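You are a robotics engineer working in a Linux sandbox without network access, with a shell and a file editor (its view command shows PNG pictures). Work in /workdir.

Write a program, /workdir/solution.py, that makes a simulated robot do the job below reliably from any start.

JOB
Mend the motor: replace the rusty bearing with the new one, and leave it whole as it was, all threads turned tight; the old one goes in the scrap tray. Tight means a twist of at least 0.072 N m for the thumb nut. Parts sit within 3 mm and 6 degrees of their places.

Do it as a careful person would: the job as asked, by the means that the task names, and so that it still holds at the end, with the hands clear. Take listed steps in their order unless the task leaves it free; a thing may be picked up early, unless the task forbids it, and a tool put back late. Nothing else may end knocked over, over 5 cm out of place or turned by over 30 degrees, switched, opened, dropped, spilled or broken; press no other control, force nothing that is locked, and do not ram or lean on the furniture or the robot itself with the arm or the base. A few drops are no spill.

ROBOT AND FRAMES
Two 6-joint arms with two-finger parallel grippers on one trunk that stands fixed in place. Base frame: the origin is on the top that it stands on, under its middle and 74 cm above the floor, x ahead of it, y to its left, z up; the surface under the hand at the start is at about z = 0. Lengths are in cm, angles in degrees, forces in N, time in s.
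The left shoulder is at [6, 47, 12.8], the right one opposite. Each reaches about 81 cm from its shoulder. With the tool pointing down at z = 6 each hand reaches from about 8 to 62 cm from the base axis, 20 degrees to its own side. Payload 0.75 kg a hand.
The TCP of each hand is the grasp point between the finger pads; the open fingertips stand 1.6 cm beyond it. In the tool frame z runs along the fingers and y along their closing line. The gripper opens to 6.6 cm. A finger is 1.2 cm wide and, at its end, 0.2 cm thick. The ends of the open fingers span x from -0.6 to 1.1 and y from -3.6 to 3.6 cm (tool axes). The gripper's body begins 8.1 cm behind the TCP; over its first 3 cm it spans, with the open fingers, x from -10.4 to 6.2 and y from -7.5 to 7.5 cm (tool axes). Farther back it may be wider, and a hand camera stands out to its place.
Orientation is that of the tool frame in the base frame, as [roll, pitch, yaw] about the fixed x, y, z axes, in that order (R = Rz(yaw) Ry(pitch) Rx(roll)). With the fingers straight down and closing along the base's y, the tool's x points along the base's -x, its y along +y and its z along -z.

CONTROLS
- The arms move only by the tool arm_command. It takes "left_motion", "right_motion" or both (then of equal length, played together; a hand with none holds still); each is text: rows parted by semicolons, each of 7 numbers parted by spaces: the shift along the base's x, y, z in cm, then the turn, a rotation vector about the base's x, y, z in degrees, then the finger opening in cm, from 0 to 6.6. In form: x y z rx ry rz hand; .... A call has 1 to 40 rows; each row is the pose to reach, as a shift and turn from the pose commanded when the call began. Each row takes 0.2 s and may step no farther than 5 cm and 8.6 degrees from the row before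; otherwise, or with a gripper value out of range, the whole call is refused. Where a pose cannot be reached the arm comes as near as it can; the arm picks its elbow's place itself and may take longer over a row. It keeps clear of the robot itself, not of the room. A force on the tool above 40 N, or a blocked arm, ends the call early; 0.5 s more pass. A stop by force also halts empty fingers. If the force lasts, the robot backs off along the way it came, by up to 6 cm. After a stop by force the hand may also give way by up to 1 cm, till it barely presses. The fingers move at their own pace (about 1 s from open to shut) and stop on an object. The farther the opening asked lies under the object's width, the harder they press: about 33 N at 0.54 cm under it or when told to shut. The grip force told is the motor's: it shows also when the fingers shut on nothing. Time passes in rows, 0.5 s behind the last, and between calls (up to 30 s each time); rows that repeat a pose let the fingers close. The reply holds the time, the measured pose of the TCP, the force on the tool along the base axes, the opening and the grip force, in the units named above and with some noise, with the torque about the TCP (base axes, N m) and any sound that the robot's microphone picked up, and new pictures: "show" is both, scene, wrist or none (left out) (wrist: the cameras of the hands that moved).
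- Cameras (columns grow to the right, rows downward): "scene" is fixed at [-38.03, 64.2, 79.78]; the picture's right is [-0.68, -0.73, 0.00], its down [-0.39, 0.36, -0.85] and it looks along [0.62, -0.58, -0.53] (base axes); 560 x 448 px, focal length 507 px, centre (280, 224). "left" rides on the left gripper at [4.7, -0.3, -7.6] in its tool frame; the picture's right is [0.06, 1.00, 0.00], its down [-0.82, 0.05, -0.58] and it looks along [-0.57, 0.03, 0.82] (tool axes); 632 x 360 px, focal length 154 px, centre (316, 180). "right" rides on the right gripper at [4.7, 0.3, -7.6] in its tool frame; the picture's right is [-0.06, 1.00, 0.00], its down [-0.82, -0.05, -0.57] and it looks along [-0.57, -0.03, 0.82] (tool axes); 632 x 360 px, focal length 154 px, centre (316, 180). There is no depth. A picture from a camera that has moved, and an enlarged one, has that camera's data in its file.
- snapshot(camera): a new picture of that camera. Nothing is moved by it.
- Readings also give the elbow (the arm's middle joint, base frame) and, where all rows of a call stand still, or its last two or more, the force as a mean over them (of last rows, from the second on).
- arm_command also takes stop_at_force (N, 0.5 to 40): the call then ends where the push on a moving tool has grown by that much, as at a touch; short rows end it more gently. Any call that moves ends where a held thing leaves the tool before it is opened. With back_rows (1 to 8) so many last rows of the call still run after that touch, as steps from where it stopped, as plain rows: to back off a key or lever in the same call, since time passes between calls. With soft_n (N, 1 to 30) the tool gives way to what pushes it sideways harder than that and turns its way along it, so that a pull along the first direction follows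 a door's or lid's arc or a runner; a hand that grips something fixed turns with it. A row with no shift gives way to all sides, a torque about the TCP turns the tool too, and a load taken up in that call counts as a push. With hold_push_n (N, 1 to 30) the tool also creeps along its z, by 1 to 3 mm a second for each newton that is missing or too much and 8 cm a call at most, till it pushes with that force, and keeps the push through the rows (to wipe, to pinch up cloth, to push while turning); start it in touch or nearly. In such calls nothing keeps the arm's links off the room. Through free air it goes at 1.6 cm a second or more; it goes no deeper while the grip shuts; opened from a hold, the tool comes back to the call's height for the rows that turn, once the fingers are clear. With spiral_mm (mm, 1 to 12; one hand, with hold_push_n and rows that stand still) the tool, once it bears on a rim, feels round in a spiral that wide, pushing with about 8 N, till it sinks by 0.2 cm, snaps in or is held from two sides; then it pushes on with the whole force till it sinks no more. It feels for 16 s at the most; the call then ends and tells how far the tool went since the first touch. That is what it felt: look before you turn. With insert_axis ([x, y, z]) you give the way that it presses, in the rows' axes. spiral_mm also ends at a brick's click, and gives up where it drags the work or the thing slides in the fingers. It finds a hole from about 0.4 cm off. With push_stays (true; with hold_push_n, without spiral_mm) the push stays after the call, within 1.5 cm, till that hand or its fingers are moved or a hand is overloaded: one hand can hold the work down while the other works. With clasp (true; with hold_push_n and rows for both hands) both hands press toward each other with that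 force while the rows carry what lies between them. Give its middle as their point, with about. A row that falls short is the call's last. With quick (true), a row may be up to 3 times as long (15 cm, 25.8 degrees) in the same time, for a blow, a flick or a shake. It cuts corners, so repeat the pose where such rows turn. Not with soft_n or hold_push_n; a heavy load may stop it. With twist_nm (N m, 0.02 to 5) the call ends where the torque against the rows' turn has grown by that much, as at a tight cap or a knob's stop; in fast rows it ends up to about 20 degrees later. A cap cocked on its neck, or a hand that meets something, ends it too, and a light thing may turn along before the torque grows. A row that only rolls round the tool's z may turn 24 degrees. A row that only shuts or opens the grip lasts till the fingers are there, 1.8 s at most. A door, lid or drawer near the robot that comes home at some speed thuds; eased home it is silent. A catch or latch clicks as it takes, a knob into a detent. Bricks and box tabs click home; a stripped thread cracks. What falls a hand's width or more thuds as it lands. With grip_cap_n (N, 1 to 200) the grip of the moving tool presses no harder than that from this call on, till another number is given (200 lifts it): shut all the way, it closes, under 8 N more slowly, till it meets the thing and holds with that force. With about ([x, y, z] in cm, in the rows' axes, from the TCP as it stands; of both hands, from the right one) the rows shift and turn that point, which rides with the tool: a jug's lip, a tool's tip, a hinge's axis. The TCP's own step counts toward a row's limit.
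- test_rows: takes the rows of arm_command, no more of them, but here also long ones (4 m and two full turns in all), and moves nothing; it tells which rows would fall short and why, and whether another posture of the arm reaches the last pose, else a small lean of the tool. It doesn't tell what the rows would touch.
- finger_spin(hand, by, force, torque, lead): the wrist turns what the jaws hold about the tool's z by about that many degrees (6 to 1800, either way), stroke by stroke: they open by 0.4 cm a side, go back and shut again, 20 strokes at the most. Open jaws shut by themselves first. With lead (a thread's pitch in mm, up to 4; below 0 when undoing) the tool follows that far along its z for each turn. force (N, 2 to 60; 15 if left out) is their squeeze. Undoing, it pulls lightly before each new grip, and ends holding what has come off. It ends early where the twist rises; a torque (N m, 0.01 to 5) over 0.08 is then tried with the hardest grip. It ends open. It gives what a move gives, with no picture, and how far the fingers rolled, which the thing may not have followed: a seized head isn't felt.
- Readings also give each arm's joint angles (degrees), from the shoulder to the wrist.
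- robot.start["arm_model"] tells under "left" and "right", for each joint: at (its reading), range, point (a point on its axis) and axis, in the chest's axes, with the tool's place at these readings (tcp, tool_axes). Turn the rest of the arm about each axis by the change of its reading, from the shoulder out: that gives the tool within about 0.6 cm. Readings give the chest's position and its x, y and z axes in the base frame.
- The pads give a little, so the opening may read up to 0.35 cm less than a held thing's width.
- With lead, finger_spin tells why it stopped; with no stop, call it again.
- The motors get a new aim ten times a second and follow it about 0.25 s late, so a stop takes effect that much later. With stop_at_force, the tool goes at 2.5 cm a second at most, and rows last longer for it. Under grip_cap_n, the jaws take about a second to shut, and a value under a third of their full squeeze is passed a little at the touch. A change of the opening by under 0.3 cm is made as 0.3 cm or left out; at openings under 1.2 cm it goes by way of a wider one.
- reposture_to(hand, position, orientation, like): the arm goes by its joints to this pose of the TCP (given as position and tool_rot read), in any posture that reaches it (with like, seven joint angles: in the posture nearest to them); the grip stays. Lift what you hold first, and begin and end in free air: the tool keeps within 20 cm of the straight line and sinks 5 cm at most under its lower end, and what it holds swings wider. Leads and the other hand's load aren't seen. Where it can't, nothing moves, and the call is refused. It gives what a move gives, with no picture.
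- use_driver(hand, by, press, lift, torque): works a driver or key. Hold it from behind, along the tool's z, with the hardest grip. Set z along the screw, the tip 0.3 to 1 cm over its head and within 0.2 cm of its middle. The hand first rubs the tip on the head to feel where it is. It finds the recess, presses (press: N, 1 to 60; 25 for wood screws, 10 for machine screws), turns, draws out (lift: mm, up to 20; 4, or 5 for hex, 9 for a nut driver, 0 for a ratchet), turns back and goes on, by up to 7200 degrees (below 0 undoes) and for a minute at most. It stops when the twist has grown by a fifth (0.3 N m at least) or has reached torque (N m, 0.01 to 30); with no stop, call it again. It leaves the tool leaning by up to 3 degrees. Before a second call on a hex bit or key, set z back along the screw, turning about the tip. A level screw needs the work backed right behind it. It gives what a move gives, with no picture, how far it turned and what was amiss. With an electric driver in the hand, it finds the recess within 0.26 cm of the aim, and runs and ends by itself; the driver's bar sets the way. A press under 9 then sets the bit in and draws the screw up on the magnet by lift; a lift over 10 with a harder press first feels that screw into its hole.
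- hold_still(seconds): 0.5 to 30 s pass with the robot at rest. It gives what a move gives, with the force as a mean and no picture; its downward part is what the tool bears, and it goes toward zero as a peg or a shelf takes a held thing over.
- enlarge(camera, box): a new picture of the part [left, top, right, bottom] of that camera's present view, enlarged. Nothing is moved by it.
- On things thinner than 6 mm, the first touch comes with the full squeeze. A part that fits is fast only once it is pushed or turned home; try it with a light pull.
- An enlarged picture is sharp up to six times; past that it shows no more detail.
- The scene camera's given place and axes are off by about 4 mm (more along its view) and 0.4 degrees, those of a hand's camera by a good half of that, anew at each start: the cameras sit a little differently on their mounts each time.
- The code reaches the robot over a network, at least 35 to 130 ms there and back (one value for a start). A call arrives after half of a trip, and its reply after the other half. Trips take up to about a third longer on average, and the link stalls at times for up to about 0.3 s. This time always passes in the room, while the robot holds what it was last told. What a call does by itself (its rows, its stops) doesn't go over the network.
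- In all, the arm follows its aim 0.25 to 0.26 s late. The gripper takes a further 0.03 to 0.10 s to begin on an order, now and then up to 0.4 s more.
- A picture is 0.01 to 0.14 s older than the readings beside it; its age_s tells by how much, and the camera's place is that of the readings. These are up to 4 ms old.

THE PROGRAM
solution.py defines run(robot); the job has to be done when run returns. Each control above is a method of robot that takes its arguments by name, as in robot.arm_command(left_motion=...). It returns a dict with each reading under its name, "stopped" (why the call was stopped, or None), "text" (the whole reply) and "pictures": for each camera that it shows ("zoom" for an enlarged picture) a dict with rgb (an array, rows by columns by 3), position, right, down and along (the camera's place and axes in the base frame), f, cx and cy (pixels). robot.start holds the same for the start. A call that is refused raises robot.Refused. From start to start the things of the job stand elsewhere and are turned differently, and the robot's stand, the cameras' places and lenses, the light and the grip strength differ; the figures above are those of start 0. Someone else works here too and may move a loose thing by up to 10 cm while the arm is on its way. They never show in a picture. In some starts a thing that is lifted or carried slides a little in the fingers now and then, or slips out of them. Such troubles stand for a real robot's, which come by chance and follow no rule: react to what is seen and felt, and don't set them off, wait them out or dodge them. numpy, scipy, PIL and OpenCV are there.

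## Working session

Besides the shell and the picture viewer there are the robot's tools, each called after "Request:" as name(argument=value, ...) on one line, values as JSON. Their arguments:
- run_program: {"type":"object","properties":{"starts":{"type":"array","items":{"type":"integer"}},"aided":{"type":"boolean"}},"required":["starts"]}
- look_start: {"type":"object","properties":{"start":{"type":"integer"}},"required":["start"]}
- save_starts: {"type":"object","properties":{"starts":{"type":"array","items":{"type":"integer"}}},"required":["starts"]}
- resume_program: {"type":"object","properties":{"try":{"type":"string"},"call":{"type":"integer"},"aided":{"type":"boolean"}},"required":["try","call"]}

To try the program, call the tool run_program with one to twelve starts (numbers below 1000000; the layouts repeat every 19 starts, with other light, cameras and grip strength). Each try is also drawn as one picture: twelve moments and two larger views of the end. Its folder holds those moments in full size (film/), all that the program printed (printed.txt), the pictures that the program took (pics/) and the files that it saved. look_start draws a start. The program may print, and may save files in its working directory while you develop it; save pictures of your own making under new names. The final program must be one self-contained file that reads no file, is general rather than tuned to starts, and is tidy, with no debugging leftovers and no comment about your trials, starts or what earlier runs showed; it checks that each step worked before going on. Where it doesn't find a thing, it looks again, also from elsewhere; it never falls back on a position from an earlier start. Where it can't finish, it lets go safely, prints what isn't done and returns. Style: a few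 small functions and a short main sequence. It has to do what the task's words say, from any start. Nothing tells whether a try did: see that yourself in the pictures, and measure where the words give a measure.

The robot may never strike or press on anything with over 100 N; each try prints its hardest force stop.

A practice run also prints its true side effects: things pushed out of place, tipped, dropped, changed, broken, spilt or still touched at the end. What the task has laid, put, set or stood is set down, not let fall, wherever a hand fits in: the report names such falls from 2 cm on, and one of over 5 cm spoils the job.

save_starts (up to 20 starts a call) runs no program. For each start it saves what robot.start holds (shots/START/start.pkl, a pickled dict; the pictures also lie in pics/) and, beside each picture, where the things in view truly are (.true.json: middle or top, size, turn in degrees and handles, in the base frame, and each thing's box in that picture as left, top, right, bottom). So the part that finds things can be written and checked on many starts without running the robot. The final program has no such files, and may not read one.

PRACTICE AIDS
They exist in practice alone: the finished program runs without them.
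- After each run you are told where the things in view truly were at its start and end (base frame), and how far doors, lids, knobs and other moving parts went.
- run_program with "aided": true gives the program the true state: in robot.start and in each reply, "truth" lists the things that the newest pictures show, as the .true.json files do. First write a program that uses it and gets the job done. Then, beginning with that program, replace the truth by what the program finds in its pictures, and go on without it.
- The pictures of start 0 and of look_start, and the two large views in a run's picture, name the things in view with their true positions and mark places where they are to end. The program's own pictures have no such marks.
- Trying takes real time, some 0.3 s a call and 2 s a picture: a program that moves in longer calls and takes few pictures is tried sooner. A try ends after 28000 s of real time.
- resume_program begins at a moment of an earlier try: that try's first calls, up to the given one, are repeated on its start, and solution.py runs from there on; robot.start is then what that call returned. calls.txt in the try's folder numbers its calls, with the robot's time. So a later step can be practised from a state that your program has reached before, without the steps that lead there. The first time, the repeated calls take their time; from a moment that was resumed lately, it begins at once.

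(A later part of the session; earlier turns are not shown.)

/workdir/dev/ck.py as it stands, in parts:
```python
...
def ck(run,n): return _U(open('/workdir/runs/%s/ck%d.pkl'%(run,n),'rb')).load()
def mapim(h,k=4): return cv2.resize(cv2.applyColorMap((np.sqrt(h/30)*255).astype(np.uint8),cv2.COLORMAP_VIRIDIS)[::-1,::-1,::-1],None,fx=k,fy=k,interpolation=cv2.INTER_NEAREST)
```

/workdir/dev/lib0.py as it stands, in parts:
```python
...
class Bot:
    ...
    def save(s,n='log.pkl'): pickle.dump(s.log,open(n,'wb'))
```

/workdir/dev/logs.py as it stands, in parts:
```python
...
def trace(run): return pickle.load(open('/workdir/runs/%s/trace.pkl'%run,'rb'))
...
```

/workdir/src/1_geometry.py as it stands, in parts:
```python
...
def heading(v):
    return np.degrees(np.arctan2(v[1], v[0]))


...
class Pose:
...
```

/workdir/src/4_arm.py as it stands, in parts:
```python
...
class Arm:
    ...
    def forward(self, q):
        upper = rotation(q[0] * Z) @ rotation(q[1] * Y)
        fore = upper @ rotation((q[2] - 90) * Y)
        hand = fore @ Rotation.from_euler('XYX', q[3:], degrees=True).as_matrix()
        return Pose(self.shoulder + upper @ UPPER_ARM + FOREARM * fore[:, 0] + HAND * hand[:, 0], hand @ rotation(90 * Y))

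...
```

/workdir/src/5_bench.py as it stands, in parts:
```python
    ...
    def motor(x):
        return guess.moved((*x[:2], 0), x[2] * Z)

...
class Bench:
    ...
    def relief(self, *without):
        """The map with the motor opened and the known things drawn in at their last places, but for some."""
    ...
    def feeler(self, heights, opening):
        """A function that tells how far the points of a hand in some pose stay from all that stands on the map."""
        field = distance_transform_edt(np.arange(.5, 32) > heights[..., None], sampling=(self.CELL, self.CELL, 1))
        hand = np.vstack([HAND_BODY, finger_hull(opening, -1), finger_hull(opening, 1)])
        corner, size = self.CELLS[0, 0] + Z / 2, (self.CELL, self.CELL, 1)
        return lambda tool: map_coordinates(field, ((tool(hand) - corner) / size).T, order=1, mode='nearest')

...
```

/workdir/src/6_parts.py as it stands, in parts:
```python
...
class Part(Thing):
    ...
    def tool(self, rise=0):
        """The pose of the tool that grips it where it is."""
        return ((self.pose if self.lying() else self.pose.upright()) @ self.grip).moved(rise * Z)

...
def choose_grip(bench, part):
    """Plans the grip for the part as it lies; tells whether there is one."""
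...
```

View /workdir/runs/041_start0/film.png

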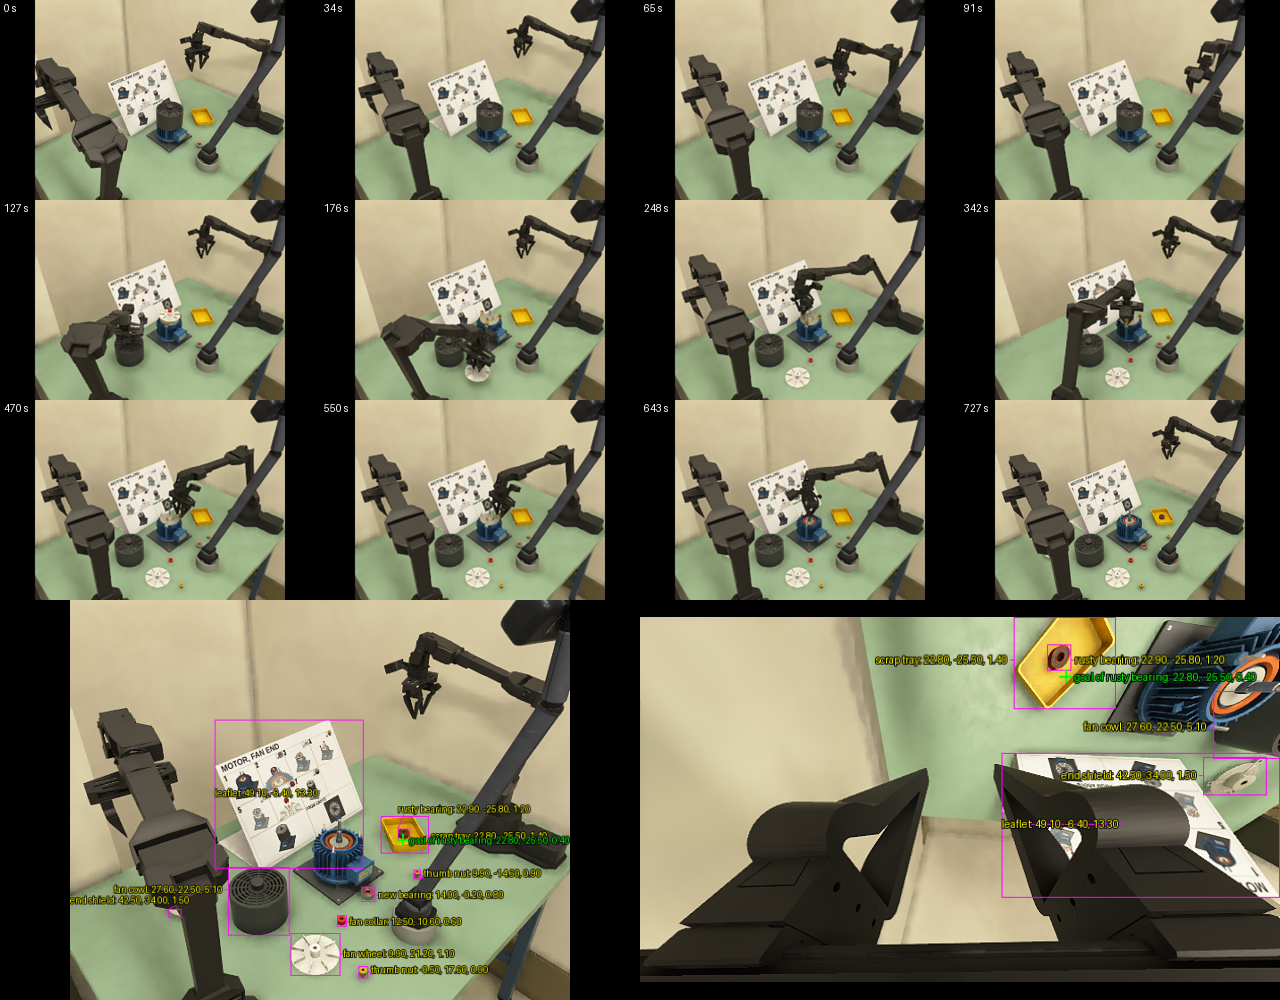

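```bash
cd /workdir && for s in 15; do echo "#### $s"; awk '/===== 11 /{p=1} p' runs/041_start$s/log.txt | sed 's/the commanded pose is now the measured one//' | cut -c1-200 ; done
```

```text
#### 15
 499  671.0 ===== 11 fit the new bearing
 504  678.9 look new bearing r 2 [ 42.91 -17.89   0.13] tilt [-0.3 -0.6] yaw -0.0 0.87/1.00 rel [ 3.16 -0.31  4.85] w4.47 true [42.6, -17.3] foot 0.0 tilt 0 yaw -76.0
 506  680.5 look new bearing r 0.5 [ 42.92 -17.86   0.14] tilt [-0.6 -0.6] yaw -0.0 0.70/1.00 rel [1.01 0.12 2.04] w4.47 true [42.6, -17.3] foot 0.0 tilt 0 yaw -76.0
 509  683.6   grasp [ 42.76 -18.03   2.32] F [-0.2 -0.9  3.8] w3.09
 511  684.6 MISS new bearing r 0.4 [ 42.57 -17.96   0.97] tilt [0.2 0. ] yaw 0.1 0.59/1.00 rel [ 0.89 -0.    1.99] w3.09 true [42.2, -17.4] foot 0.8 tilt 1 yaw -76.0
 512  684.6 look new bearing r 1 [ 42.57 -17.96   0.96] tilt [0.2 0. ] yaw 0.1 0.64/1.00 rel [ 0.89 -0.    2.  ] w3.09 true [42.2, -17.4] foot 0.8 tilt 1 yaw -76.0
 518  697.0 look new bearing r 0.4 [35.32 -6.42 18.58] tilt [-0.5 -0.7] yaw -0.0 0.68/1.00 rel [ 0.89 -0.    1.97] w3.09 true [35.0, -6.0] foot 18.4 tilt 0 yaw -77.0
 524  702.6 look new bearing r 0.4 [35.27 -6.49 17.54] tilt [-0.6 -0.3] yaw -0.1 0.68/1.00 rel [ 0.89 -0.    1.98] w3.09 true [35.0, -6.0] foot 17.4 tilt 0 yaw -77.0
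 531  727.1 SPIRAL ['the right tool went since the first touch: [0.14, 0.09, -0.17]']
 533  729.0   push_down [35.39 -6.45 15.73] F [-0.9 -0.7  9.4] w3.06
 534  729.0 MISS new bearing r 0.4 [35.41 -6.4  13.61] tilt [3.3 4.2] yaw 1.1 0.55/0.92 rel [1.   0.01 1.84] w3.06 true [35.1, -5.9] foot 13.2 tilt 6 yaw -71.0
 535  729.0 look new bearing r 1 [35.42 -6.39 13.6 ] tilt [3.3 4.1] yaw 1.1 0.60/0.92 rel [0.99 0.01 1.86] w3.06 true [35.1, -5.9] foot 13.2 tilt 6 yaw -71.0
 535  729.0 TROUBLE the new bearing did not slide on
 539  738.0 look new bearing r 0.4 [35.18 -6.48 20.06] tilt [3.4 3.8] yaw 1.0 0.64/1.00 rel [0.99 0.01 1.86] w3.06 true [35.0, -5.9] foot 19.6 tilt 6 yaw -71.0
 541  740.7 look new bearing r 0.4 [35.49 -6.41 18.41] tilt [-0.6 -0.3] yaw 0.1 0.62/1.00 rel [0.99 0.01 1.86] w3.06 true [35.1, -5.9] foot 18.2 tilt 0 yaw -72.0
 543  743.0 look new bearing r 0.4 [35.22 -6.57 17.64] tilt [-0.6 -0.3] yaw 0.2 0.64/1.00 rel [0.99 0.01 1.86] w3.06 true [34.9, -6.1] foot 17.4 tilt 0 yaw -72.0
 547  763.8 STOP arm_command stopped in row 3 (right hand): it sank and bears again, or is held from two sides; 
 547  763.8 SPIRAL ['the right tool went since the first touch: [0.02, -0.07, -0.49]']
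 549  765.7   push_down [35.24 -6.71 15.34] F [-0.7 -1.1  5.4] w3.06
 550  765.7 MISS new bearing r 0.4 [35.38 -6.46 13.24] tilt [-0.9 -1.4] yaw -0.0 0.55/0.92 rel [1.01 0.   1.84] w3.06 true [35.0, -6.0] foot 13.0 tilt 1 yaw -72.0
 551  765.7 look new bearing r 1 [35.38 -6.46 13.24] tilt [-0.9 -1.4] yaw -0.0 0.60/0.92 rel [1.01 0.   1.84] w3.06 true [35.0, -6.0] foot 13.0 tilt 1 yaw -72.0
 554  777.5 look new bearing r 0.6 [35.38 -6.51 13.26] tilt [-1.  -1.2] yaw -0.1 0.60/0.92 rel [ 0.91 -0.03  1.83] w4.47 true [35.0, -6.0] foot 13.0 tilt 1 yaw -72.0
 562  786.3   strain -4 16.74 [35.66 -5.93 16.5 ] F [ 4.7  8.1 16.3] w1.59
 563  787.3   strain -7 16.20 [35.7  -5.91 16.31] F [ 3.9  8.7 19.1] w1.59
 564  788.3   strain -10 16.01 [35.65 -5.96 16.02] F [ 6.7  8.2 20.9] w1.59
 565  789.3   strain -13 15.72 [35.66 -5.97 15.86] F [ 5.5  9.3 22.7] w1.59
 566  790.3   strain -16 15.56 [35.65 -5.95 15.46] F [ 5.3 10.8 20.1] w1.59
 567  791.3   strain -19 15.16 [35.64 -5.95 15.  ] F [ 6.4 13.3 25.5] w1.59
 568  792.3   strain -22 14.72 [35.63 -5.93 14.87] F [ 9.6 14.5 33.7] w1.59
 569  793.2 STOP arm_command stopped in row 1 (right hand): the force on the tool passed its limit at 40 N (the readings are from after the stop); 
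 571  795.2   strain -25 14.72 [35.61 -5.93 14.9 ] F [-1.7 -2.2  4.5] w1.59
 575  798.3 look new bearing r 2 [35.22 -6.6  11.58] tilt [-1.6 -1.3] yaw -0.0 0.82/0.83 rel [0.35 0.04 5.2 ] w4.47 true [35.0, -6.0] foot 11.4 tilt 1 yaw -72.0
 577  799.6 look new bearing r 0.5 [35.27 -6.57 11.55] tilt [-1.6 -1.2] yaw -0.0 0.80/0.83 rel [ 0.48 -0.01  2.71] w4.47 true [35.0, -6.0] foot 11.4 tilt 1 yaw -72.0
 578  800.6 ===== 12 fit the end shield
 584  809.5 look end shield r 2 [10.99  4.43  0.09] tilt [-0.4  0.3] yaw -12.2 0.85/1.00 rel [ 0.61 -0.35  6.53] w5.58 true [11.3, 4.5] foot 0.0 tilt 0 yaw -102.0
 586  813.0 look end shield r 0.5 [10.99  4.42  0.09] tilt [-0.4  0.3] yaw -12.3 0.84/1.00 rel [0.41 0.06 3.4 ] w5.58 true [11.3, 4.5] foot 0.0 tilt 0 yaw -102.0
 588  815.7   grasp [11.22  4.62  2.89] F [0.6 3.9 7.1] w4.17
 590  816.7 look end shield r 0.4 [10.95  4.16  0.93] tilt [-0.3  1.1] yaw -12.5 0.85/1.00 rel [ 0.34 -0.01  2.8 ] w4.17 true [11.3, 4.3] foot 0.7 tilt 1 yaw -102.0
 596  825.5 look end shield r 0.4 [35.36 -6.41 18.1 ] tilt [-0.5 -0.9] yaw 0.2 0.83/1.00 rel [ 0.32 -0.01  3.03] w4.17 true [35.9, -5.8] foot 17.7 tilt 1 yaw -90.0
 601  828.9 look end shield r 0.4 [35.15 -6.57 17.62] tilt [0.1 0.1] yaw 0.3 0.84/0.92 rel [ 0.33 -0.01  3.03] w4.17 true [35.7, -5.9] foot 17.3 tilt 0 yaw -89.0
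 605  851.3 SPIRAL ['the right tool went since the first touch: [0.14, 0.15, -0.17]']
 607  853.2   push_down [35.47 -6.26 13.76] F [-1.  -1.8  5. ] w4.17
 608  853.2 look end shield r 0.4 [35.25 -6.58 10.85] tilt [-0.2  0. ] yaw -0.3 0.77/1.00 rel [0.44 0.02 2.87] w4.17 true [35.8, -6.0] foot 10.6 tilt 0 yaw -90.0
 611  855.7 look end shield r 0.6 [35.24 -6.59 10.86] tilt [-0.3 -0.1] yaw -0.3 0.78/0.96 rel [0.44 0.04 2.88] w5.58 true [35.8, -6.0] foot 10.6 tilt 0 yaw -90.0
 612  856.7 ===== 13 do up the first thumb nut
 617  864.6 look first thumb nut r 2 [  4.89 -19.54   0.01] tilt [-0.2 -1.2] yaw 42.4 0.86/1.00 rel [ 0.02 -0.13  5.37] w2.97 true [4.9, -19.6] foot 0.0 tilt 0 yaw -66.0
 619  865.8 look first thumb nut r 0.5 [  4.91 -19.46  -0.15] tilt [-1.   0.2] yaw 42.5 0.81/1.00 rel [-0.07 -0.05  2.98] w2.97 true [4.9, -19.6] foot 0.0 tilt 0 yaw -66.0
 623  868.8 look first thumb nut r 0.4 [  4.89 -19.8    1.15] tilt [ 0.2 -1.5] yaw 42.3 0.73/1.00 rel [ 0.06 -0.01  2.27] w1.53 true [4.9, -19.9] foot 1.2 tilt 1 yaw -67.0
 628  877.5 look first thumb nut r 0.4 [40.78 -6.13 14.59] tilt [-3.6 -3.1] yaw 0.1 0.72/1.00 rel [ 0.02 -0.    2.33] w1.53 true [40.4, -5.6] foot 14.5 tilt 2 yaw -110.0
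 631  885.2 STOP arm_command stopped in row 3 (right hand): it sank and bears again, or is held from two sides; 
 631  885.2 SPIRAL ['the right tool went since the first touch: [-0.11, -0.04, -0.8]']
 633  887.1   push_down [40.74 -6.54 14.41] F [-3.1 -4.4  5.7] w1.53
 634  887.1 look first thumb nut r 0.4 [40.69 -6.62 12.13] tilt [-1.3 -1.4] yaw 0.5 0.81/1.00 rel [0.15 0.01 2.26] w1.53 true [40.4, -6.0] foot 12.1 tilt 0 yaw -112.0
 637  889.3 look first thumb nut r 0.6 [40.7  -6.62 12.15] tilt [-1.6 -1.2] yaw 0.5 0.79/1.00 rel [ 0.15 -0.    2.25] w3.03 true [40.4, -6.0] foot 12.1 tilt 0 yaw -112.0
 642  897.8   roll 160 160 [40.69 -6.56 13.84] F [-3.8 -3.5  0.5] w1.50 Tz 0.03
 650  910.2   roll 160 159 [40.67 -6.6  13.97] F [-0.5  0.1 -0.2] w1.53 Tz 0.04
 656  920.8   roll 160 159 [40.63 -6.64 14.12] F [-12.  -13.4  -3.9] w1.53 Tz 0.0
 661  930.6   roll 160 159 [40.65 -6.68 14.06] F [ -9.6 -11.5  -2.9] w1.53 Tz -0.02
 666  940.2   roll 160 159 [40.63 -6.66 13.89] F [5.4 7.4 1.5] w1.53 Tz 0.01
 672  950.8   roll 160 159 [40.65 -6.66 13.93] F [-8.9 -9.7 -2.9] w1.53 Tz 0.0
 677  960.4 STOP arm_command stopped in row 14 (right hand): the torque grew by the amount asked; 
 679  962.5   roll 160 99 [40.19 -6.09 13.91] F [-1.9 -3.   5.3] w1.32 Tz -0.05
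 693  976.8 STOP arm_command stopped in row 3 (right hand): the torque grew by the amount asked; 
 695  978.7   roll 160 -141 [41.22 -6.6  14.13] F [-1.  -0.5  4.8] w1.41 Tz 0.01
 700  983.6 look first thumb nut r 0.5 [40.68 -6.61 11.66] tilt [-1.6 -0.9] yaw 0.5 0.81/1.00 rel [0.15 0.05 2.74] w3.00 true [40.4, -6.0] foot 11.6 tilt 0 yaw -128.0
 701  984.6 ===== 14 do up the second thumb nut
 707  994.1 look second thumb nut r 2 [18.55  2.38 -0.03] tilt [-0.4 -0.9] yaw 16.6 0.81/1.00 rel [0.31 0.04 5.35] w3.00 true [18.2, 2.7] foot 0.0 tilt 0 yaw -87.0
 709  995.6 look second thumb nut r 0.5 [18.58  2.43 -0.12] tilt [-1.1 -1.6] yaw 16.6 0.73/1.00 rel [-0.09  0.    2.63] w3.00 true [18.2, 2.7] foot 0.0 tilt 0 yaw -87.0
 713  998.7 look second thumb nut r 0.4 [18.46  2.18  0.94] tilt [-0.6 -1.3] yaw 16.5 0.80/1.00 rel [ 0.04 -0.    2.47] w1.53 true [18.1, 2.4] foot 1.0 tilt 1 yaw -87.0
 719 1007.2 look second thumb nut r 0.4 [32.92 -1.39 14.75] tilt [-1.5 -2.1] yaw -0.2 0.77/1.00 rel [ 0.03 -0.    2.56] w1.53 true [32.6, -1.0] foot 14.7 tilt 3 yaw -104.0
 728 1019.4 STOP arm_command stopped in row 3 (right hand): it sank and bears again, or is held from two sides; 
 728 1019.4 SPIRAL ['the right tool went since the first touch: [0.06, 0.08, -0.7]']
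 730 1021.3   push_down [32.59 -1.85 14.6 ] F [-0.6 -2.2  6. ] w1.53
 731 1021.3 look second thumb nut r 0.4 [32.66 -1.73 12.07] tilt [-1.2 -2.5] yaw 0.1 0.82/1.00 rel [-0.01  0.01  2.53] w1.53 true [32.3, -1.3] foot 12.1 tilt 0 yaw -104.0
 734 1023.4 look second thumb nut r 0.6 [32.64 -1.74 12.1 ] tilt [-1.5 -2. ] yaw 0.1 0.75/1.00 rel [0.   0.08 2.51] w3.03 true [32.3, -1.3] foot 12.1 tilt 0 yaw -104.0
 741 1033.3   roll 160 159 [32.61 -1.75 14.01] F [3.3 6.5 4.4] w1.50 Tz 0.01
 748 1044.7   roll 160 159 [32.63 -1.67 14.02] F [-1.  -2.5  0.2] w1.50 Tz 0.03
 755 1056.2   roll 160 159 [32.62 -1.73 14.23] F [-2.6 -3.6 -1.4] w1.53 Tz 0.05
 764 1069.3   roll 160 159 [32.62 -1.8  14.16] F [-0.1 -1.8 -0.1] w1.53 Tz 0.02
 771 1080.8   roll 160 159 [32.62 -1.79 13.82] F [2.8 2.2 1.5] w1.53 Tz 0.04
 779 1093.1   roll 160 159 [32.57 -1.76 14.17] F [ -3.3  -5.5 -10.3] w1.53 Tz 0.06
 784 1103.2 STOP arm_command stopped in row 14 (right hand): the torque grew by the amount asked; 
 786 1105.1   roll 160 108 [32.21 -1.4  13.92] F [-1.1 -2.   6.9] w1.41 Tz 0.02
 793 1113.9 STOP arm_command stopped in row 2 (right hand): the torque grew by the amount asked; 
 795 1115.8   roll 160 -157 [33.02 -1.57 13.95] F [-2.1 -1.2  4.9] w1.44 Tz -0.02
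 800 1120.6 look second thumb nut r 0.5 [32.58 -1.81 11.7 ] tilt [-1.3 -1.7] yaw 0.1 0.83/1.00 rel [0.11 0.08 2.66] w3.03 true [32.3, -1.3] foot 11.6 tilt 0 yaw -120.0
 801 1121.6 ===== 15 do up the third thumb nut
 805 1127.7 look third thumb nut r 2 [ 17.55 -28.45   0.2 ] tilt [-0.7 -0.9] yaw 5.0 0.91/1.00 rel [-0.74  0.27  5.16] w3.03 true [17.6, -28.3] foot 0.0 tilt 0 yaw -102.0
 807 1129.0 look third thumb nut r 0.5 [ 17.67 -28.39   0.08] tilt [-1.8 -1.5] yaw 5.0 0.78/1.00 rel [-0.21 -0.21  2.81] w3.03 true [17.6, -28.3] foot 0.0 tilt 0 yaw -102.0
 812 1133.0 look third thumb nut r 0.4 [ 17.58 -28.8    1.28] tilt [2.2 3.2] yaw 4.0 0.76/1.00 rel [-0.   -0.    2.52] w1.53 true [17.5, -28.7] foot 1.2 tilt 4 yaw -102.0
 816 1138.4 look* third thumb nut r 0.4 [ 32.82 -10.9   14.79] tilt [-1.6 -2.4] yaw -0.4 0.81/1.00 rel [-0.01 -0.    2.45] w1.53 true [32.6, -10.5] foot 14.7 tilt 1 yaw -107.0
 820 1147.2 STOP arm_command stopped in row 3 (right hand): it sank and bears again, or is held from two sides; 
 820 1147.2 SPIRAL ['the right tool went since the first touch: [-0.06, -0.12, -0.81]']
 822 1149.0   push_down [ 32.62 -11.    14.57] F [-1.  -1.2  5.8] w1.53
 823 1149.0 look third thumb nut r 0.4 [ 32.54 -11.06  12.14] tilt [1.9 2.1] yaw 0.2 0.80/1.00 rel [ 0.08 -0.01  2.41] w1.53 true [32.3, -10.6] foot 12.0 tilt 6 yaw -109.0
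 826 1151.5 look third thumb nut r 0.6 [ 32.49 -11.1   12.11] tilt [0.4 0.5] yaw 0.2 0.76/1.00 rel [0.14 0.03 2.45] w3.03 true [32.3, -10.7] foot 12.1 tilt 0 yaw -109.0
 833 1161.4   roll 160 159 [ 32.54 -11.04  14.01] F [-0.2  2.2 -2.7] w1.50 Tz 0.03
 838 1171.5   roll 160 159 [ 32.52 -11.06  13.96] F [-0.5  0.4  0. ] w1.53 Tz 0.02
 843 1181.5   roll 160 159 [ 32.49 -11.16  13.9 ] F [-3.5 -3.9 -0.1] w1.53 Tz 0.05
 850 1192.8   roll 160 159 [ 32.54 -10.98  13.88] F [-1.  -1.5  0.2] w1.50 Tz 0.03
 855 1202.5   roll 160 159 [ 32.53 -11.04  13.86] F [ 0.7 -0.7 -0.4] w1.53 Tz 0.01
 860 1212.4   roll 160 159 [ 32.52 -11.05  13.79] F [1.9 2.7 0.4] w1.50 Tz 0.03
 867 1223.8 STOP arm_command stopped in row 14 (right hand): the torque grew by the amount asked; 
 869 1225.7   roll 160 117 [ 32.47 -11.07  14.05] F [0.  0.1 4.5] w1.50 Tz 0.01
 875 1233.5 STOP arm_command stopped in row 3 (right hand): the torque grew by the amount asked; 
 877 1235.4   roll 160 -138 [ 32.73 -11.13  14.05] F [-0.2 -1.   4.1] w1.50 Tz 0.04
 882 1240.1 look third thumb nut r 0.5 [ 32.53 -11.07  11.62] tilt [0.1 0.4] yaw 0.2 0.75/1.00 rel [0.02 0.09 2.89] w3.00 true [32.3, -10.7] foot 11.6 tilt 0 yaw -130.0
 883 1241.2 ===== 16 fit the fan wheel
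 889 1249.7 look fan wheel r 2 [ 50.99 -37.32   0.15] tilt [-0.2 -0.3] yaw -40.9 0.94/1.00 rel [0.77 0.16 6.17] w3.51 true [51.1, -36.5] foot 0.0 tilt 0 yaw -130.0
 891 1251.8 look fan wheel r 0.5 [ 51.05 -37.3    0.15] tilt [-0.2 -0.4] yaw -41.0 0.89/1.00 rel [ 0.43 -0.01  2.47] w3.51 true [51.1, -36.5] foot 0.0 tilt 0 yaw -130.0
 893 1253.8   grasp [ 51.37 -37.2    2.38] F [ 1.6 -0.1  4.1] w2.07
 895 1254.9 look fan wheel r 0.4 [ 50.74 -37.34   1.07] tilt [ 0.2 -0.1] yaw -40.7 0.85/1.00 rel [0.36 0.01 2.2 ] w2.07 true [50.8, -36.5] foot 0.8 tilt 1 yaw -130.0
 901 1263.8 look fan wheel r 0.4 [35.16 -6.39 18.2 ] tilt [-0.6  0.2] yaw -0.2 0.83/1.00 rel [0.37 0.01 2.2 ] w2.07 true [35.0, -5.8] foot 17.9 tilt 1 yaw -90.0
 911 1291.3 SPIRAL ['the right tool went since the first touch: [0.06, 0.09, -0.08]']
 913 1293.2   push_down [35.46 -6.2  15.95] F [ 0.2  1.2 10.5] w2.07
 914 1293.2 look fan wheel r 0.4 [35.2  -6.59 13.83] tilt [0.1 0.6] yaw 4.7 0.88/1.00 rel [0.47 0.02 2.11] w2.07 true [35.0, -6.0] foot 13.6 tilt 1 yaw -85.0
 917 1295.5 look fan wheel r 0.6 [35.18 -6.59 13.85] tilt [-0.   0.7] yaw 4.8 0.90/1.00 rel [0.47 0.05 2.11] w3.45 true [35.0, -6.0] foot 13.6 tilt 1 yaw -85.0
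 918 1296.5 TROUBLE the fan wheel is not home
 923 1299.9 look fan wheel r 2 [35.15 -6.62 13.86] tilt [-0.1  0.7] yaw 4.8 0.94/1.00 rel [0.56 0.04 5.78] w3.45 true [35.0, -6.0] foot 13.6 tilt 1 yaw -85.0
 925 1302.2 look fan wheel r 0.5 [35.2  -6.58 13.86] tilt [-0.   0.6] yaw 4.7 0.84/1.00 rel [0.3  0.01 2.55] w3.45 true [35.0, -6.0] foot 13.6 tilt 1 yaw -85.0
 928 1305.1   grasp [35.39 -6.28 16.17] F [6.5 9.4 2. ] w2.07
 930 1306.7 look fan wheel r 0.4 [35.16 -6.61 18.  ] tilt [0.2 0.4] yaw 4.8 0.84/1.00 rel [0.38 0.   2.33] w2.16 true [35.0, -6.0] foot 17.7 tilt 1 yaw -85.0
 932 1308.0 look fan wheel r 0.4 [35.14 -6.56 17.93] tilt [-0.2  0.6] yaw 0.1 0.85/1.00 rel [0.38 0.   2.33] w2.07 true [35.0, -5.9] foot 17.7 tilt 1 yaw -90.0
 936 1330.5 SPIRAL ['the right tool went since the first touch: [0.05, 0.09, -0.07]']
 938 1332.5   push_down [35.45 -6.23 16.11] F [-1.2 -0.5  9.9] w2.04
 939 1332.5 look fan wheel r 0.4 [35.2  -6.56 13.83] tilt [0.  0.7] yaw 3.3 0.88/1.00 rel [0.51 0.02 2.25] w2.04 true [35.0, -6.0] foot 13.6 tilt 1 yaw -86.0
 942 1334.8 look fan wheel r 0.6 [35.2  -6.55 13.84] tilt [-0.1  0.7] yaw 3.4 0.90/1.00 rel [0.51 0.06 2.25] w3.45 true [35.0, -6.0] foot 13.6 tilt 1 yaw -86.0
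 943 1335.8 ===== 17 fit the collar
 947 1341.2 look collar r 2 [ 18.94 -23.     0.07] tilt [-0.3  0.1] yaw 6.6 0.82/1.00 rel [ 0.28 -0.02  5.36] w3.45 true [18.9, -22.8] foot 0.0 tilt 0 yaw -83.0
 949 1342.6 look collar r 0.5 [ 18.95 -23.     0.08] tilt [0. 0.] yaw 6.6 0.94/1.00 rel [ 0.33 -0.01  2.21] w3.45 true [18.9, -22.8] foot 0.0 tilt 0 yaw -83.0
 951 1344.8   grasp [ 19.16 -22.7    2.  ] F [1.5 1.4 6.6] w1.86
 953 1345.8 look collar r 0.4 [ 18.91 -23.28   1.29] tilt [1.3 1.9] yaw 6.2 0.78/1.00 rel [ 0.37 -0.    1.93] w1.86 true [18.8, -23.1] foot 1.2 tilt 0 yaw -83.0
 957 1351.1 look collar r 0.4 [35.37 -6.48 18.42] tilt [-0.2 -0. ] yaw -0.1 0.83/1.00 rel [ 0.37 -0.    1.93] w1.86 true [35.2, -5.9] foot 18.3 tilt 2 yaw -89.0
 966 1363.3 STOP arm_command stopped in row 3 (right hand): it sank and bears again, or is held from two sides; 
 966 1363.3 SPIRAL ['the right tool went since the first touch: [0.04, 0.04, -0.8]']
 968 1365.2   push_down [35.37 -6.37 18.06] F [-0.7 -1.5  6.2] w1.86
 969 1365.2 look collar r 0.4 [35.21 -6.56 16.12] tilt [-0.8 -1.4] yaw 0.1 0.82/1.00 rel [ 0.38 -0.    1.92] w1.86 true [35.0, -6.0] foot 15.9 tilt 4 yaw -89.0
 972 1367.4 look collar r 0.6 [35.15 -6.6  16.2 ] tilt [ 0.1 -0.1] yaw 0.1 0.91/1.00 rel [0.45 0.06 1.83] w3.27 true [35.0, -6.0] foot 16.1 tilt 0 yaw -81.0
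 978 1373.2   strain -4 19.32 [35.75 -6.04 19.11] F [ 6.9 10.  17.3] w1.08
 979 1374.2 HEARD snap
 979 1374.2   strain -7 18.85 [35.72 -6.06 19.01] F [ 5.7  8.8 19.1] w1.08
 983 1377.0 look collar r 2 [35.2  -6.6  16.01] tilt [0.  0.2] yaw -0.0 0.92/1.00 rel [ 0.35 -0.02  4.81] w3.27 true [35.0, -6.0] foot 15.9 tilt 0 yaw -81.0
 985 1378.2 look collar r 0.5 [35.2  -6.6  16.09] tilt [ 0.1 -0.1] yaw 0.0 0.91/1.00 rel [ 0.38 -0.07  2.04] w3.27 true [35.0, -6.0] foot 15.9 tilt 0 yaw -81.0
 986 1379.2 ===== 18 fit the fan cowl
 991 1385.9 look fan cowl r 2 [ 35.02 -32.37   0.07] tilt [-0.1 -0.2] yaw -27.7 0.94/1.00 rel [ 3.79  0.12 13.57] w4.26 true [35.0, -31.9] foot 0.0 tilt 0 yaw -117.0
 993 1387.3 look fan cowl r 0.5 [ 35.04 -32.36   0.08] tilt [-0.1 -0.1] yaw -27.7 0.89/1.00 rel [ 2.67 -0.07 10.51] w4.26 true [35.0, -31.9] foot 0.0 tilt 0 yaw -117.0
 997 1391.0   grasp [ 35.06 -32.29  10.72] F [ 0.5 -1.   4.4] w2.88
 999 1392.0 look fan cowl r 0.4 [ 34.73 -32.36   0.11] tilt [-0.2 -0.1] yaw -27.9 0.89/1.00 rel [ 3.03 -0.02 11.33] w2.97 true [34.7, -31.9] foot 0.0 tilt 0 yaw -118.0
1000 1394.2 STOP arm_command stopped in row 5 (right hand): the held thing left the tool; 
1002 1396.1 TROUBLE stopped in row 5 (right hand): the held thing left the tool; 
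1006 1399.2 MISS fan cowl r 2 [ 34.72 -32.34   0.  ] tilt [0. 0.] yaw -28.1 0.00/0.30 rel [ 3.51 -0.13 13.6 ] w4.29 true [30.1, -41.2] foot 0.0 tilt 0 yaw -136.0
1014 1408.0 look fan cowl r 2 [ 28.14 -44.97   0.07] tilt [ 0.2 -0.3] yaw -73.1 0.94/1.00 rel [ 3.47 -0.16 13.4 ] w4.29 true [28.3, -44.5] foot 0.0 tilt 0 yaw -136.0
1016 1409.2 look fan cowl r 0.5 [ 28.17 -45.     0.09] tilt [ 0.2 -0.2] yaw -73.1 0.86/1.00 rel [ 2.69  0.17 10.61] w4.29 true [28.3, -44.5] foot 0.0 tilt 0 yaw -136.0
1018 1411.3   grasp [ 28.29 -44.98  10.64] F [-2.1  0.5  4.1] w2.88
1020 1412.3 look fan cowl r 0.4 [ 27.89 -44.9    1.31] tilt [ 0.3 -0.2] yaw -72.9 0.86/1.00 rel [ 2.71 -0.   10.17] w2.88 true [28.1, -44.5] foot 1.2 tilt 0 yaw -136.0
1025 1421.8 look fan cowl r 0.4 [35.32 -6.22 18.44] tilt [-0.1 -0.2] yaw -0.2 0.88/1.00 rel [ 2.74  0.01 10.19] w2.88 true [35.2, -5.7] foot 18.3 tilt 0 yaw -66.0
1031 1426.3 look fan cowl r 0.4 [35.28 -6.57 17.7 ] tilt [-0.3  0.2] yaw 0.5 0.85/0.99 rel [ 2.74  0.01 10.19] w2.88 true [35.1, -6.0] foot 17.6 tilt 0 yaw -65.0
1036 1430.1 look fan cowl r 0.4 [35.16 -6.57 14.11] tilt [0.2 0.2] yaw -0.2 0.84/1.00 rel [ 2.73 -0.   10.19] w2.88 true [35.0, -6.0] foot 14.0 tilt 0 yaw -66.0
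1039 1450.9 SPIRAL ['the right tool went since the first touch: [0.11, 0.32, 0.02]']
1041 1452.8   push_down [35.34 -6.24 19.95] F [-1.9 -4.1 10.7] w2.88
1042 1452.8 look fan cowl r 0.4 [35.33 -6.44  9.43] tilt [0.2 1.5] yaw 1.3 0.84/1.00 rel [3.47 0.02 9.94] w2.88 true [35.1, -5.8] foot 9.1 tilt 2 yaw -67.0
1045 1455.1 look fan cowl r 0.6 [35.28 -6.55  9.37] tilt [-0.3  0. ] yaw 1.3 0.87/1.00 rel [ 3.56  0.1  10.  ] w4.29 true [35.0, -6.0] foot 9.3 tilt 0 yaw -67.0
1051 1460.9   strain -4 21.45 [35.54 -6.08 21.42] F [ 4.1  6.1 13.3] w0.75
1052 1461.9   strain -7 21.12 [35.48 -6.18 21.42] F [ 6.3  8.8 20.4] w0.75
1053 1462.9   strain -10 21.12 [35.44 -6.29 21.36] F [-0.3  2.1 14.2] w0.75
1054 1463.8 HEARD snap
1054 1463.8   strain -13 21.06 [35.46 -6.19 21.31] F [ 7.8 14.4 22.4] w0.75
1058 1467.3 look fan cowl r 2 [35.23 -6.55  9.23] tilt [-0.2 -0.1] yaw -0.0 0.93/1.00 rel [ 3.46  0.01 13.14] w4.26 true [35.0, -6.0] foot 9.2 tilt 0 yaw -67.0
1060 1468.5 look fan cowl r 0.5 [35.23 -6.53  9.27] tilt [-0.2 -0. ] yaw -0.0 0.88/1.00 rel [ 2.72  0.01 10.82] w4.26 true [35.0, -6.0] foot 9.2 tilt 0 yaw -67.0
1061 1469.4 ===== 19 take the hands away
```

```bash
cd /workdir && cat dev/ck.py dev/logs.py; cat dev/core.py | head -40; sed -n '505,535p' runs/041_start0/calls.txt | cut -c1-200; ls runs/041_start0 runs/041_start0/film; ls runs/041_start0/pics | tail -12
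```

```text
from logs import *
import pickle as _pk
G=globals()
class _U(_pk.Unpickler):
    def persistent_load(s,k): return None if k=='robot' else G.get(k)
def ck(run,n): return _U(open('/workdir/runs/%s/ck%d.pkl'%(run,n),'rb')).load()
def mapim(h,k=4): return cv2.resize(cv2.applyColorMap((np.sqrt(h/30)*255).astype(np.uint8),cv2.COLORMAP_VIRIDIS)[::-1,::-1,::-1],None,fx=k,fy=k,interpolation=cv2.INTER_NEAREST)
from core import *
def unpack(d):
    rgb=cv2.imdecode(d['jpg'],1)
    v=View(dict(rgb=rgb,f=d['f'],cx=d['centre'][0]+.5,cy=d['centre'][1]+.5),Pose(*d['camera']))
    v.free=np.unpackbits(d['free'])[:rgb.shape[0]*rgb.shape[1]].reshape(rgb.shape[:2]).astype(np.float32)
    gx, gy = cv2.Sobel(v.image, -1, 1, 0) / 8, cv2.Sobel(v.image, -1, 0, 1) / 8
    directions = np.dstack([(gx * gx - gy * gy).sum(2), 2 * (gx * gy).sum(2)])
    v.grain = cv2.GaussianBlur(directions * (v.free / ((gx * gx + gy * gy).sum(2) + 12))[..., None], (0, 0), 2)
    return v
def load(run): return pickle.load(open(glob.glob('/workdir/runs/%s*/log.pkl'%run if '_' not in run else '/workdir/runs/%s/log.pkl'%run)[0],'rb'))
def trace(run): return pickle.load(open('/workdir/runs/%s/trace.pkl'%run,'rb'))
def mkarm(side):
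    a=Arm.__new__(Arm); a.side=side; a.inward=-1 if side=='left' else 1; a.shoulder=np.array([6,-47*a.inward,12.8]); a.offsets=np.zeros(6); return a
import glob,pickle,sys,json,time
sys.path.insert(0,'/workdir/dev')
for f in sorted(glob.glob('/workdir/src/[0-9]*.py')): exec(compile(open(f).read(),f,'exec'))
from see import sheet
import kin
np.set_printoptions(precision=2,suppress=True,linewidth=200)
def draw(view,items,k=1,gap=6):
    im=cv2.resize(view.rgb,None,fx=k,fy=k,interpolation=cv2.INTER_CUBIC)
    cs,_=cv2.findContours((view.free<.5).astype(np.uint8),cv2.RETR_LIST,cv2.CHAIN_APPROX_NONE); cv2.drawContours(im,[c*k for c in cs],-1,(255,0,255),1)
    for shape,pose in items:
        for u,v in (view.edges(shape,pose,gap)[1]+.5)*k-.5:
            if abs(u)<1e4 and abs(v)<1e4: cv2.circle(im,(int(round(u*4)),int(round(v*4))),4,(0,255,255),-1,cv2.LINE_AA,2)
    return im
def bundle(make,g,items,sig=.15,iters=4,slack=(2,2,2,5,5,5),reaches=(4,3,2,2),least=.4,fixed=()):
    """items: [view,pose(,slack)]; g: parameters; make(g)->Shape"""
    from scipy.spatial import cKDTree
    keys=[k for k in g if k not in fixed]; g0=dict(g)
    for it in range(iters):
        H=np.eye(len(keys))/sig**2; b=-np.array([g[k]-g0[k] for k in keys])/sig**2; sc=[]; rms=[]
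        for item in items:
            view,pose=item[:2]; sl=np.array(item[2] if len(item)>2 else slack,float); sh=make(g)
            pose,s=refine(view,sh,pose,sl,reaches); item[1]=pose; sc.append(s)
            if s<least: continue
            P,uv,n=view.edges(sh,pose,4); r,w,_=nearest_edges(view,uv,n,reaches[-1]); w=w/(1+(3*r/reaches[-1])**2)**2/4
            J=np.stack([((view.project(pose.moved(d[:3],d[3:])(P))-uv)*n).sum(1)/1e-3 for d in 1e-3*np.eye(6)],1)
            eye=pose.inverse()(view.camera.p); gap=.25*view.pixel_size(pose.p); P1=sh.outline(eye,gap)[0]; a=P1[cKDTree(P1).query(P)[1]]; G=[]
            for k in keys:
                P2=make({**g,k:g[k]+.02}).outline(eye,gap)[0]; d,i=cKDTree(P2).query(a)
                G.append(((view.project(pose(P2[i]))-view.project(pose(a)))*n).sum(1)/.02*(d<.06))
            G=np.array(G).T; A=np.linalg.inv(J.T@(J*w[:,None])+np.diag(1/sl**2)); B=J.T@(G*w[:,None])
            H+=G.T@(G*w[:,None])-B.T@A@B; b+=G.T@(w*r)-B.T@A@(J.T@(w*r)); rms.append(np.sqrt((w*r*r).sum()/w.sum()))
        g={**g,**{k:g[k]+x for k,x in zip(keys,np.linalg.solve(H,b))}}
        if it>=iters-2: print(it,{k:round(float(v),3) for k,v in g.items()},'score',np.round(sc,2),'rms %.2f'%np.median(rms))
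    return g
505 672.9 s arm_command
506 674.2 s arm_command
507 675.0 s arm_command
508 675.2 s snapshot
509 681.1 s arm_command
510 683.1 s arm_command
511 684.1 s hold_still
512 684.9 s reposture_to
513 685.7 s arm_command
514 686.6 s arm_command
515 687.9 s arm_command
516 689.1 s arm_command
517 691.1 s arm_command
518 692.1 s hold_still
519 693.4 s reposture_to
520 694.2 s arm_command
521 695.4 s arm_command
522 696.6 s arm_command
523 698.5 s arm_command
524 699.6 s hold_still
525 700.4 s reposture_to
526 701.2 s arm_command
527 702.4 s arm_command
528 703.4 s arm_command
529 704.6 s arm_command
530 706.2 s arm_command
531 706.3 s enlarge
532 707.3 s arm_command
533 708.4 s hold_still
534 709.1 s reposture_to
535 709.9 s arm_command
runs/041_start0:
calls.txt
ck109.pkl
ck136.pkl
ck159.pkl
ck163.pkl
ck255.pkl
ck342.pkl
ck426.pkl
ck454.pkl
ck464.pkl
ck499.pkl
ck83.pkl
film
film.png
log.pkl
log.txt
pics
printed.txt
solution.py
trace.pkl

runs/041_start0/film:
00_0s.png
01_34s.png
02_65s.png
03_91s.png
04_127s.png
05_176s.png
06_248s.png
07_342s.png
08_470s.png
09_550s.png
10_643s.png
11_727s.png
546_zoom.json
546_zoom.png
548_zoom.json
548_zoom.png
549_zoom.json
549_zoom.png
554_zoom.json
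554_zoom.png
558_right.json
558_right.png
582_zoom.json
582_zoom.png
```

```bash
cd /workdir/dev && cat > /tmp/a.py <<'E'
import sys; sys.path.insert(0,'/workdir/dev')
from ck import *
from PIL import Image
b,k,n=ck('041_start0',499)
arm=b.arms[1]
for t in trace('041_start0'):
    if 503<t['n']<545:
        p=arm.forward(t['q1']+arm.offsets); c=arm.forward(t['c1']+arm.offsets)
        print(t['n'],t['by'][:3],p.p,'yaw %.0f lean %.0f'%(heading(-p.R[:,0]),np.degrees(np.arccos(-p.R[2,2]))),'cmd',c.p,t['F'],t['q1'])
part=b.things['new bearing']
part.pose=Pose((14.3,.25,0))
print(b.motor.p)
h=b.relief(part)
print(choose_grip(b,part),part.tool().p,heading(-part.tool().R[:,0]),np.degrees(np.arccos(-part.tool().R[2,2])))
feel=b.feeler(h,part.opening)
for dz in (0,3,6,9,12): print(dz,feel(part.tool(dz)).round(1))
Image.fromarray(mapim(h)).save('/tmp/m.png')
E
python3 /tmp/a.py; ls ../runs/041_start0/pics | grep -v json | tr '\n' ' ' | tail -c 400
```

```text
505 ['follow', 'line', 'travel'] [ 9.93 -7.02 22.02] yaw 97 lean 10 cmd [ 9.86 -6.97 23.93] [0.1, 0.9, -5.3] [ 82.8    1.65  90.31   0.8   81.58 -18.  ]
506 ['follow', 'line', 'travel'] [  9.19 -12.89  22.91] yaw 85 lean 1 cmd [  9.03 -13.41  23.89] [1.3, 9.5, 1.3] [84.61 -3.7  94.34 -2.3  91.86 -3.4 ]
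507 ['follow', 'line', 'travel'] [  9.16 -13.55  22.54] yaw 85 lean 0 cmd [  9.09 -13.81  23.46] [0.4, 9.0, 2.6] [84.39 -4.38 95.82 -2.01 91.9  -3.3 ]
509 ['follow', 'line', 'travel'] [14.14  0.06 22.95] yaw -40 lean 18 cmd [14.28 -0.05 24.15] [0.1, -0.4, 0.0] [ 86.9   29.41  49.32 -19.5  109.51 118.4 ]
513 ['relax', 'recover', 'persist'] [ 36.73 -52.52  31.2 ] yaw -13 lean 5 cmd [ 36.52 -52.5   31.85] [-6.8, 2.7, -7.7] [-10.2   -9.98  85.22  -2.3  103.5   -0.2 ]
514 ['fingers', 'recover', 'persist'] [ 36.7  -52.57  31.16] yaw -13 lean 4 cmd [ 36.52 -52.5   31.85] [-8.6, 0.3, -8.0] [-10.23  -9.87  85.19  -2.42 103.67  -0.2 ]
515 ['relax', 'recover', 'persist'] [14.11  0.45  9.72] yaw -40 lean 20 cmd [14.2   0.7  10.74] [-1.2, -1.9, 2.7] [ 87.12  33.59  68.06 -19.2   91.27 125.6 ]
516 ['follow', 'line', 'back_off'] [14.17  0.57 16.87] yaw -40 lean 20 cmd [14.22  0.53 18.75] [-0.2, -3.5, -3.9] [ 87.01  32.88  55.59 -19.4  104.4  121.3 ]
520 ['relax', 'recover', 'persist'] [ 36.7  -52.57  31.15] yaw -13 lean 4 cmd [ 36.53 -52.54  31.76] [0.3, 0.1, 0.6] [-10.23  -9.85  85.16  -2.42 103.71  -0.2 ]
521 ['relax', 'recover', 'persist'] [14.14  0.43  9.72] yaw -40 lean 19 cmd [14.22  0.73 10.78] [-1.8, -1.5, 1.0] [ 87.05  33.16  68.73 -19.12  90.55 125.4 ]
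522 ['follow', 'line', 'back_off'] [14.2   0.52 16.94] yaw -40 lean 19 cmd [14.23  0.46 19.49] [0.6, 1.3, -4.0] [ 86.96  32.09  56.72 -19.31 103.32 121.5 ]
526 ['relax', 'recover', 'persist'] [ 36.7  -52.57  31.15] yaw -13 lean 4 cmd [ 36.53 -52.54  31.76] [0.7, -0.6, -0.3] [-10.23  -9.85  85.16  -2.42 103.71  -0.2 ]
527 ['relax', 'recover', 'persist'] [14.07  0.46  9.72] yaw -40 lean 19 cmd [14.17  0.7  10.72] [-2.4, -5.6, 0.1] [ 87.04  33.32  68.42 -18.88  90.81 125.5 ]
528 ['fingers', 'recover', 'persist'] [13.82  0.34  9.78] yaw -40 lean 19 cmd [14.17  0.7  10.72] [-3.1, 2.4, 7.9] [ 87.22  33.24  68.43 -18.58  91.21 125.6 ]
529 ['follow', 'line', 'back_off'] [14.05  0.34 16.34] yaw -40 lean 20 cmd [14.2   0.54 18.77] [0.2, -2.3, -5.2] [ 87.01  32.31  57.51 -18.99 103.2  121.6 ]
530 ['follow', 'line', 'travel'] [14.29  0.85  9.8 ] yaw -40 lean 19 cmd [14.56  0.99  7.04] [-6.4, -7.0, 37.3] [ 86.89  33.88  67.31 -19.1   90.92 124.9 ]
535 ['relax', 'recover', 'persist'] [ 36.7  -52.57  31.15] yaw -13 lean 4 cmd [ 36.53 -52.54  31.76] [1.1, -0.1, 0.2] [-10.23  -9.85  85.16  -2.42 103.71  -0.2 ]
536 ['relax', 'recover', 'persist'] [14.15  0.73  9.81] yaw -40 lean 19 cmd [14.24  0.98 10.79] [-0.6, -8.7, -1.6] [ 86.98  33.55  67.81 -18.91  90.73 125.3 ]
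537 ['fingers', 'recover', 'persist'] [14.11  0.74  9.81] yaw -40 lean 19 cmd [14.24  0.98 10.79] [-0.8, -6.5, -1.6] [ 86.99  33.55  67.79 -18.81  90.72 125.3 ]
538 ['follow', 'line', 'back_off'] [14.11  0.87 17.02] yaw -40 lean 19 cmd [14.26  0.9  18.22] [0.3, -8.6, -4.3] [ 87.06  33.21  54.66 -19.31 104.45 121.1 ]
542 ['relax', 'recover', 'give_up'] [ 36.7  -52.57  31.15] yaw -13 lean 4 cmd [ 36.53 -52.54  31.76] [0.8, -0.6, 0.7] [-10.23  -9.85  85.16  -2.42 103.71  -0.2 ]
543 ['relax', 'recover', 'give_up'] [14.21  0.47  9.75] yaw -40 lean 19 cmd [14.3   0.73 10.8 ] [-1.6, -6.5, 1.0] [ 86.94  32.89  69.07 -19.03  89.98 125.4 ]
544 ['follow', 'line', 'back_off'] [14.3   0.64 16.99] yaw -40 lean 19 cmd [14.31  0.46 19.55] [-0.9, 0.8, -5.0] [ 86.81  31.99  56.71 -19.2  102.92 121.4 ]
[25.52 -0.57  0.  ]
True [14.26  0.28  2.1 ] -37.799285581565286 20.000000000000046
0 [5.1 5.7 4.3 3.2 2.6 2.1 2.  1.6 2.3 4.  6.3 5.7 4.4 3.8 4.9 6.6 3.9 5.8 5.3 2.9 3.9 1.2 3.1 1.5 6.6 5.3 6.7 9.9 1.9 1.5 8.3 8.1 2.9 3.1 3.4 3.6 3.4 3.1 4.6 3.2 3.5 3.7 4.2 1.8 0.7 0.6 1.5 1.4 1.5
 0.6 4.3 3.1 1.7 0.4 5.3 3.2]
3 [6.2 6.9 6.3 5.6 4.3 3.7 4.  1.8 3.2 4.8 6.4 6.6 5.7 5.2 4.9 6.6 4.  6.  6.2 4.  5.3 3.7 5.3 4.2 6.6 5.3 8.8 9.9 1.9 1.5 8.3 8.1 2.9 3.1 3.4 3.6 3.5 4.8 4.8 3.3 4.9 6.4 5.  2.8 0.7 0.6 1.6 1.5 1.8
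 1.  4.3 3.2 3.7 3.2 5.6 4.1]
6 [ 6.2  6.9  7.8  6.4  5.2  4.8  5.   1.8  3.2  4.8  6.4  8.3  7.8  7.5  4.9  6.6  4.   6.   8.   6.4  7.6  6.7  8.   6.   6.6  5.3 10.8  9.9  1.9  1.5  8.3  8.1  2.9  3.1  3.4  3.6  5.1  6.7  5.8
  4.5  7.   6.6  5.3  2.8  0.7  0.6  1.6  1.5  3.9  3.4  5.1  4.2  4.5  3.9  7.2  6.1]
9 [ 6.2  6.9  8.3  8.3  7.4  7.1  7.2  1.8  3.2  4.8  6.4  8.5  9.3  9.5  4.9  6.6  4.   6.   9.9  9.2 10.4  8.9 10.7  8.5  6.6  5.5 10.9 10.   1.9  1.5  8.3  8.1  3.1  3.3  3.5  3.7  7.   7.3  6.1
  4.6  8.1  6.6  5.3  2.8  1.2  1.2  1.8  1.7  4.5  3.9  7.   6.4  6.1  5.7  8.5  8.3]
12 [ 6.2  6.9  8.3  9.9 10.   9.8  9.9  1.8  3.2  4.8  6.4  8.5 10.7 11.2  4.9  6.6  4.   6.   9.9 11.8 12.1 11.3 13.  11.2  6.6  5.7 10.9 10.1  1.9  2.5  8.3  8.3  5.   5.1  5.1  5.2  8.3  7.3  6.1
  4.6  8.6  6.6  5.3  2.8  3.3  3.2  3.9  3.8  6.3  5.9  8.   7.6  8.5  8.2  8.5  9.8]
zoom.png 366_zoom.png 370_zoom.png 375_zoom.png 384_zoom.png 392_zoom.png 394_zoom.png 453_zoom.png 455_zoom.png 460_zoom.png 465_zoom.png 473_zoom.png 482_zoom.png 484_zoom.png 489_zoom.png 495_zoom.png 502_zoom.png 510_zoom.png 512_zoom.png 515_zoom.png 517_zoom.png 530_zoom.png 535_zoom.png 537_zoom.png 539_zoom.png 546_zoom.png 548_zoom.png 549_zoom.png 554_zoom.png 558_right.png 582_zoom.png 
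```

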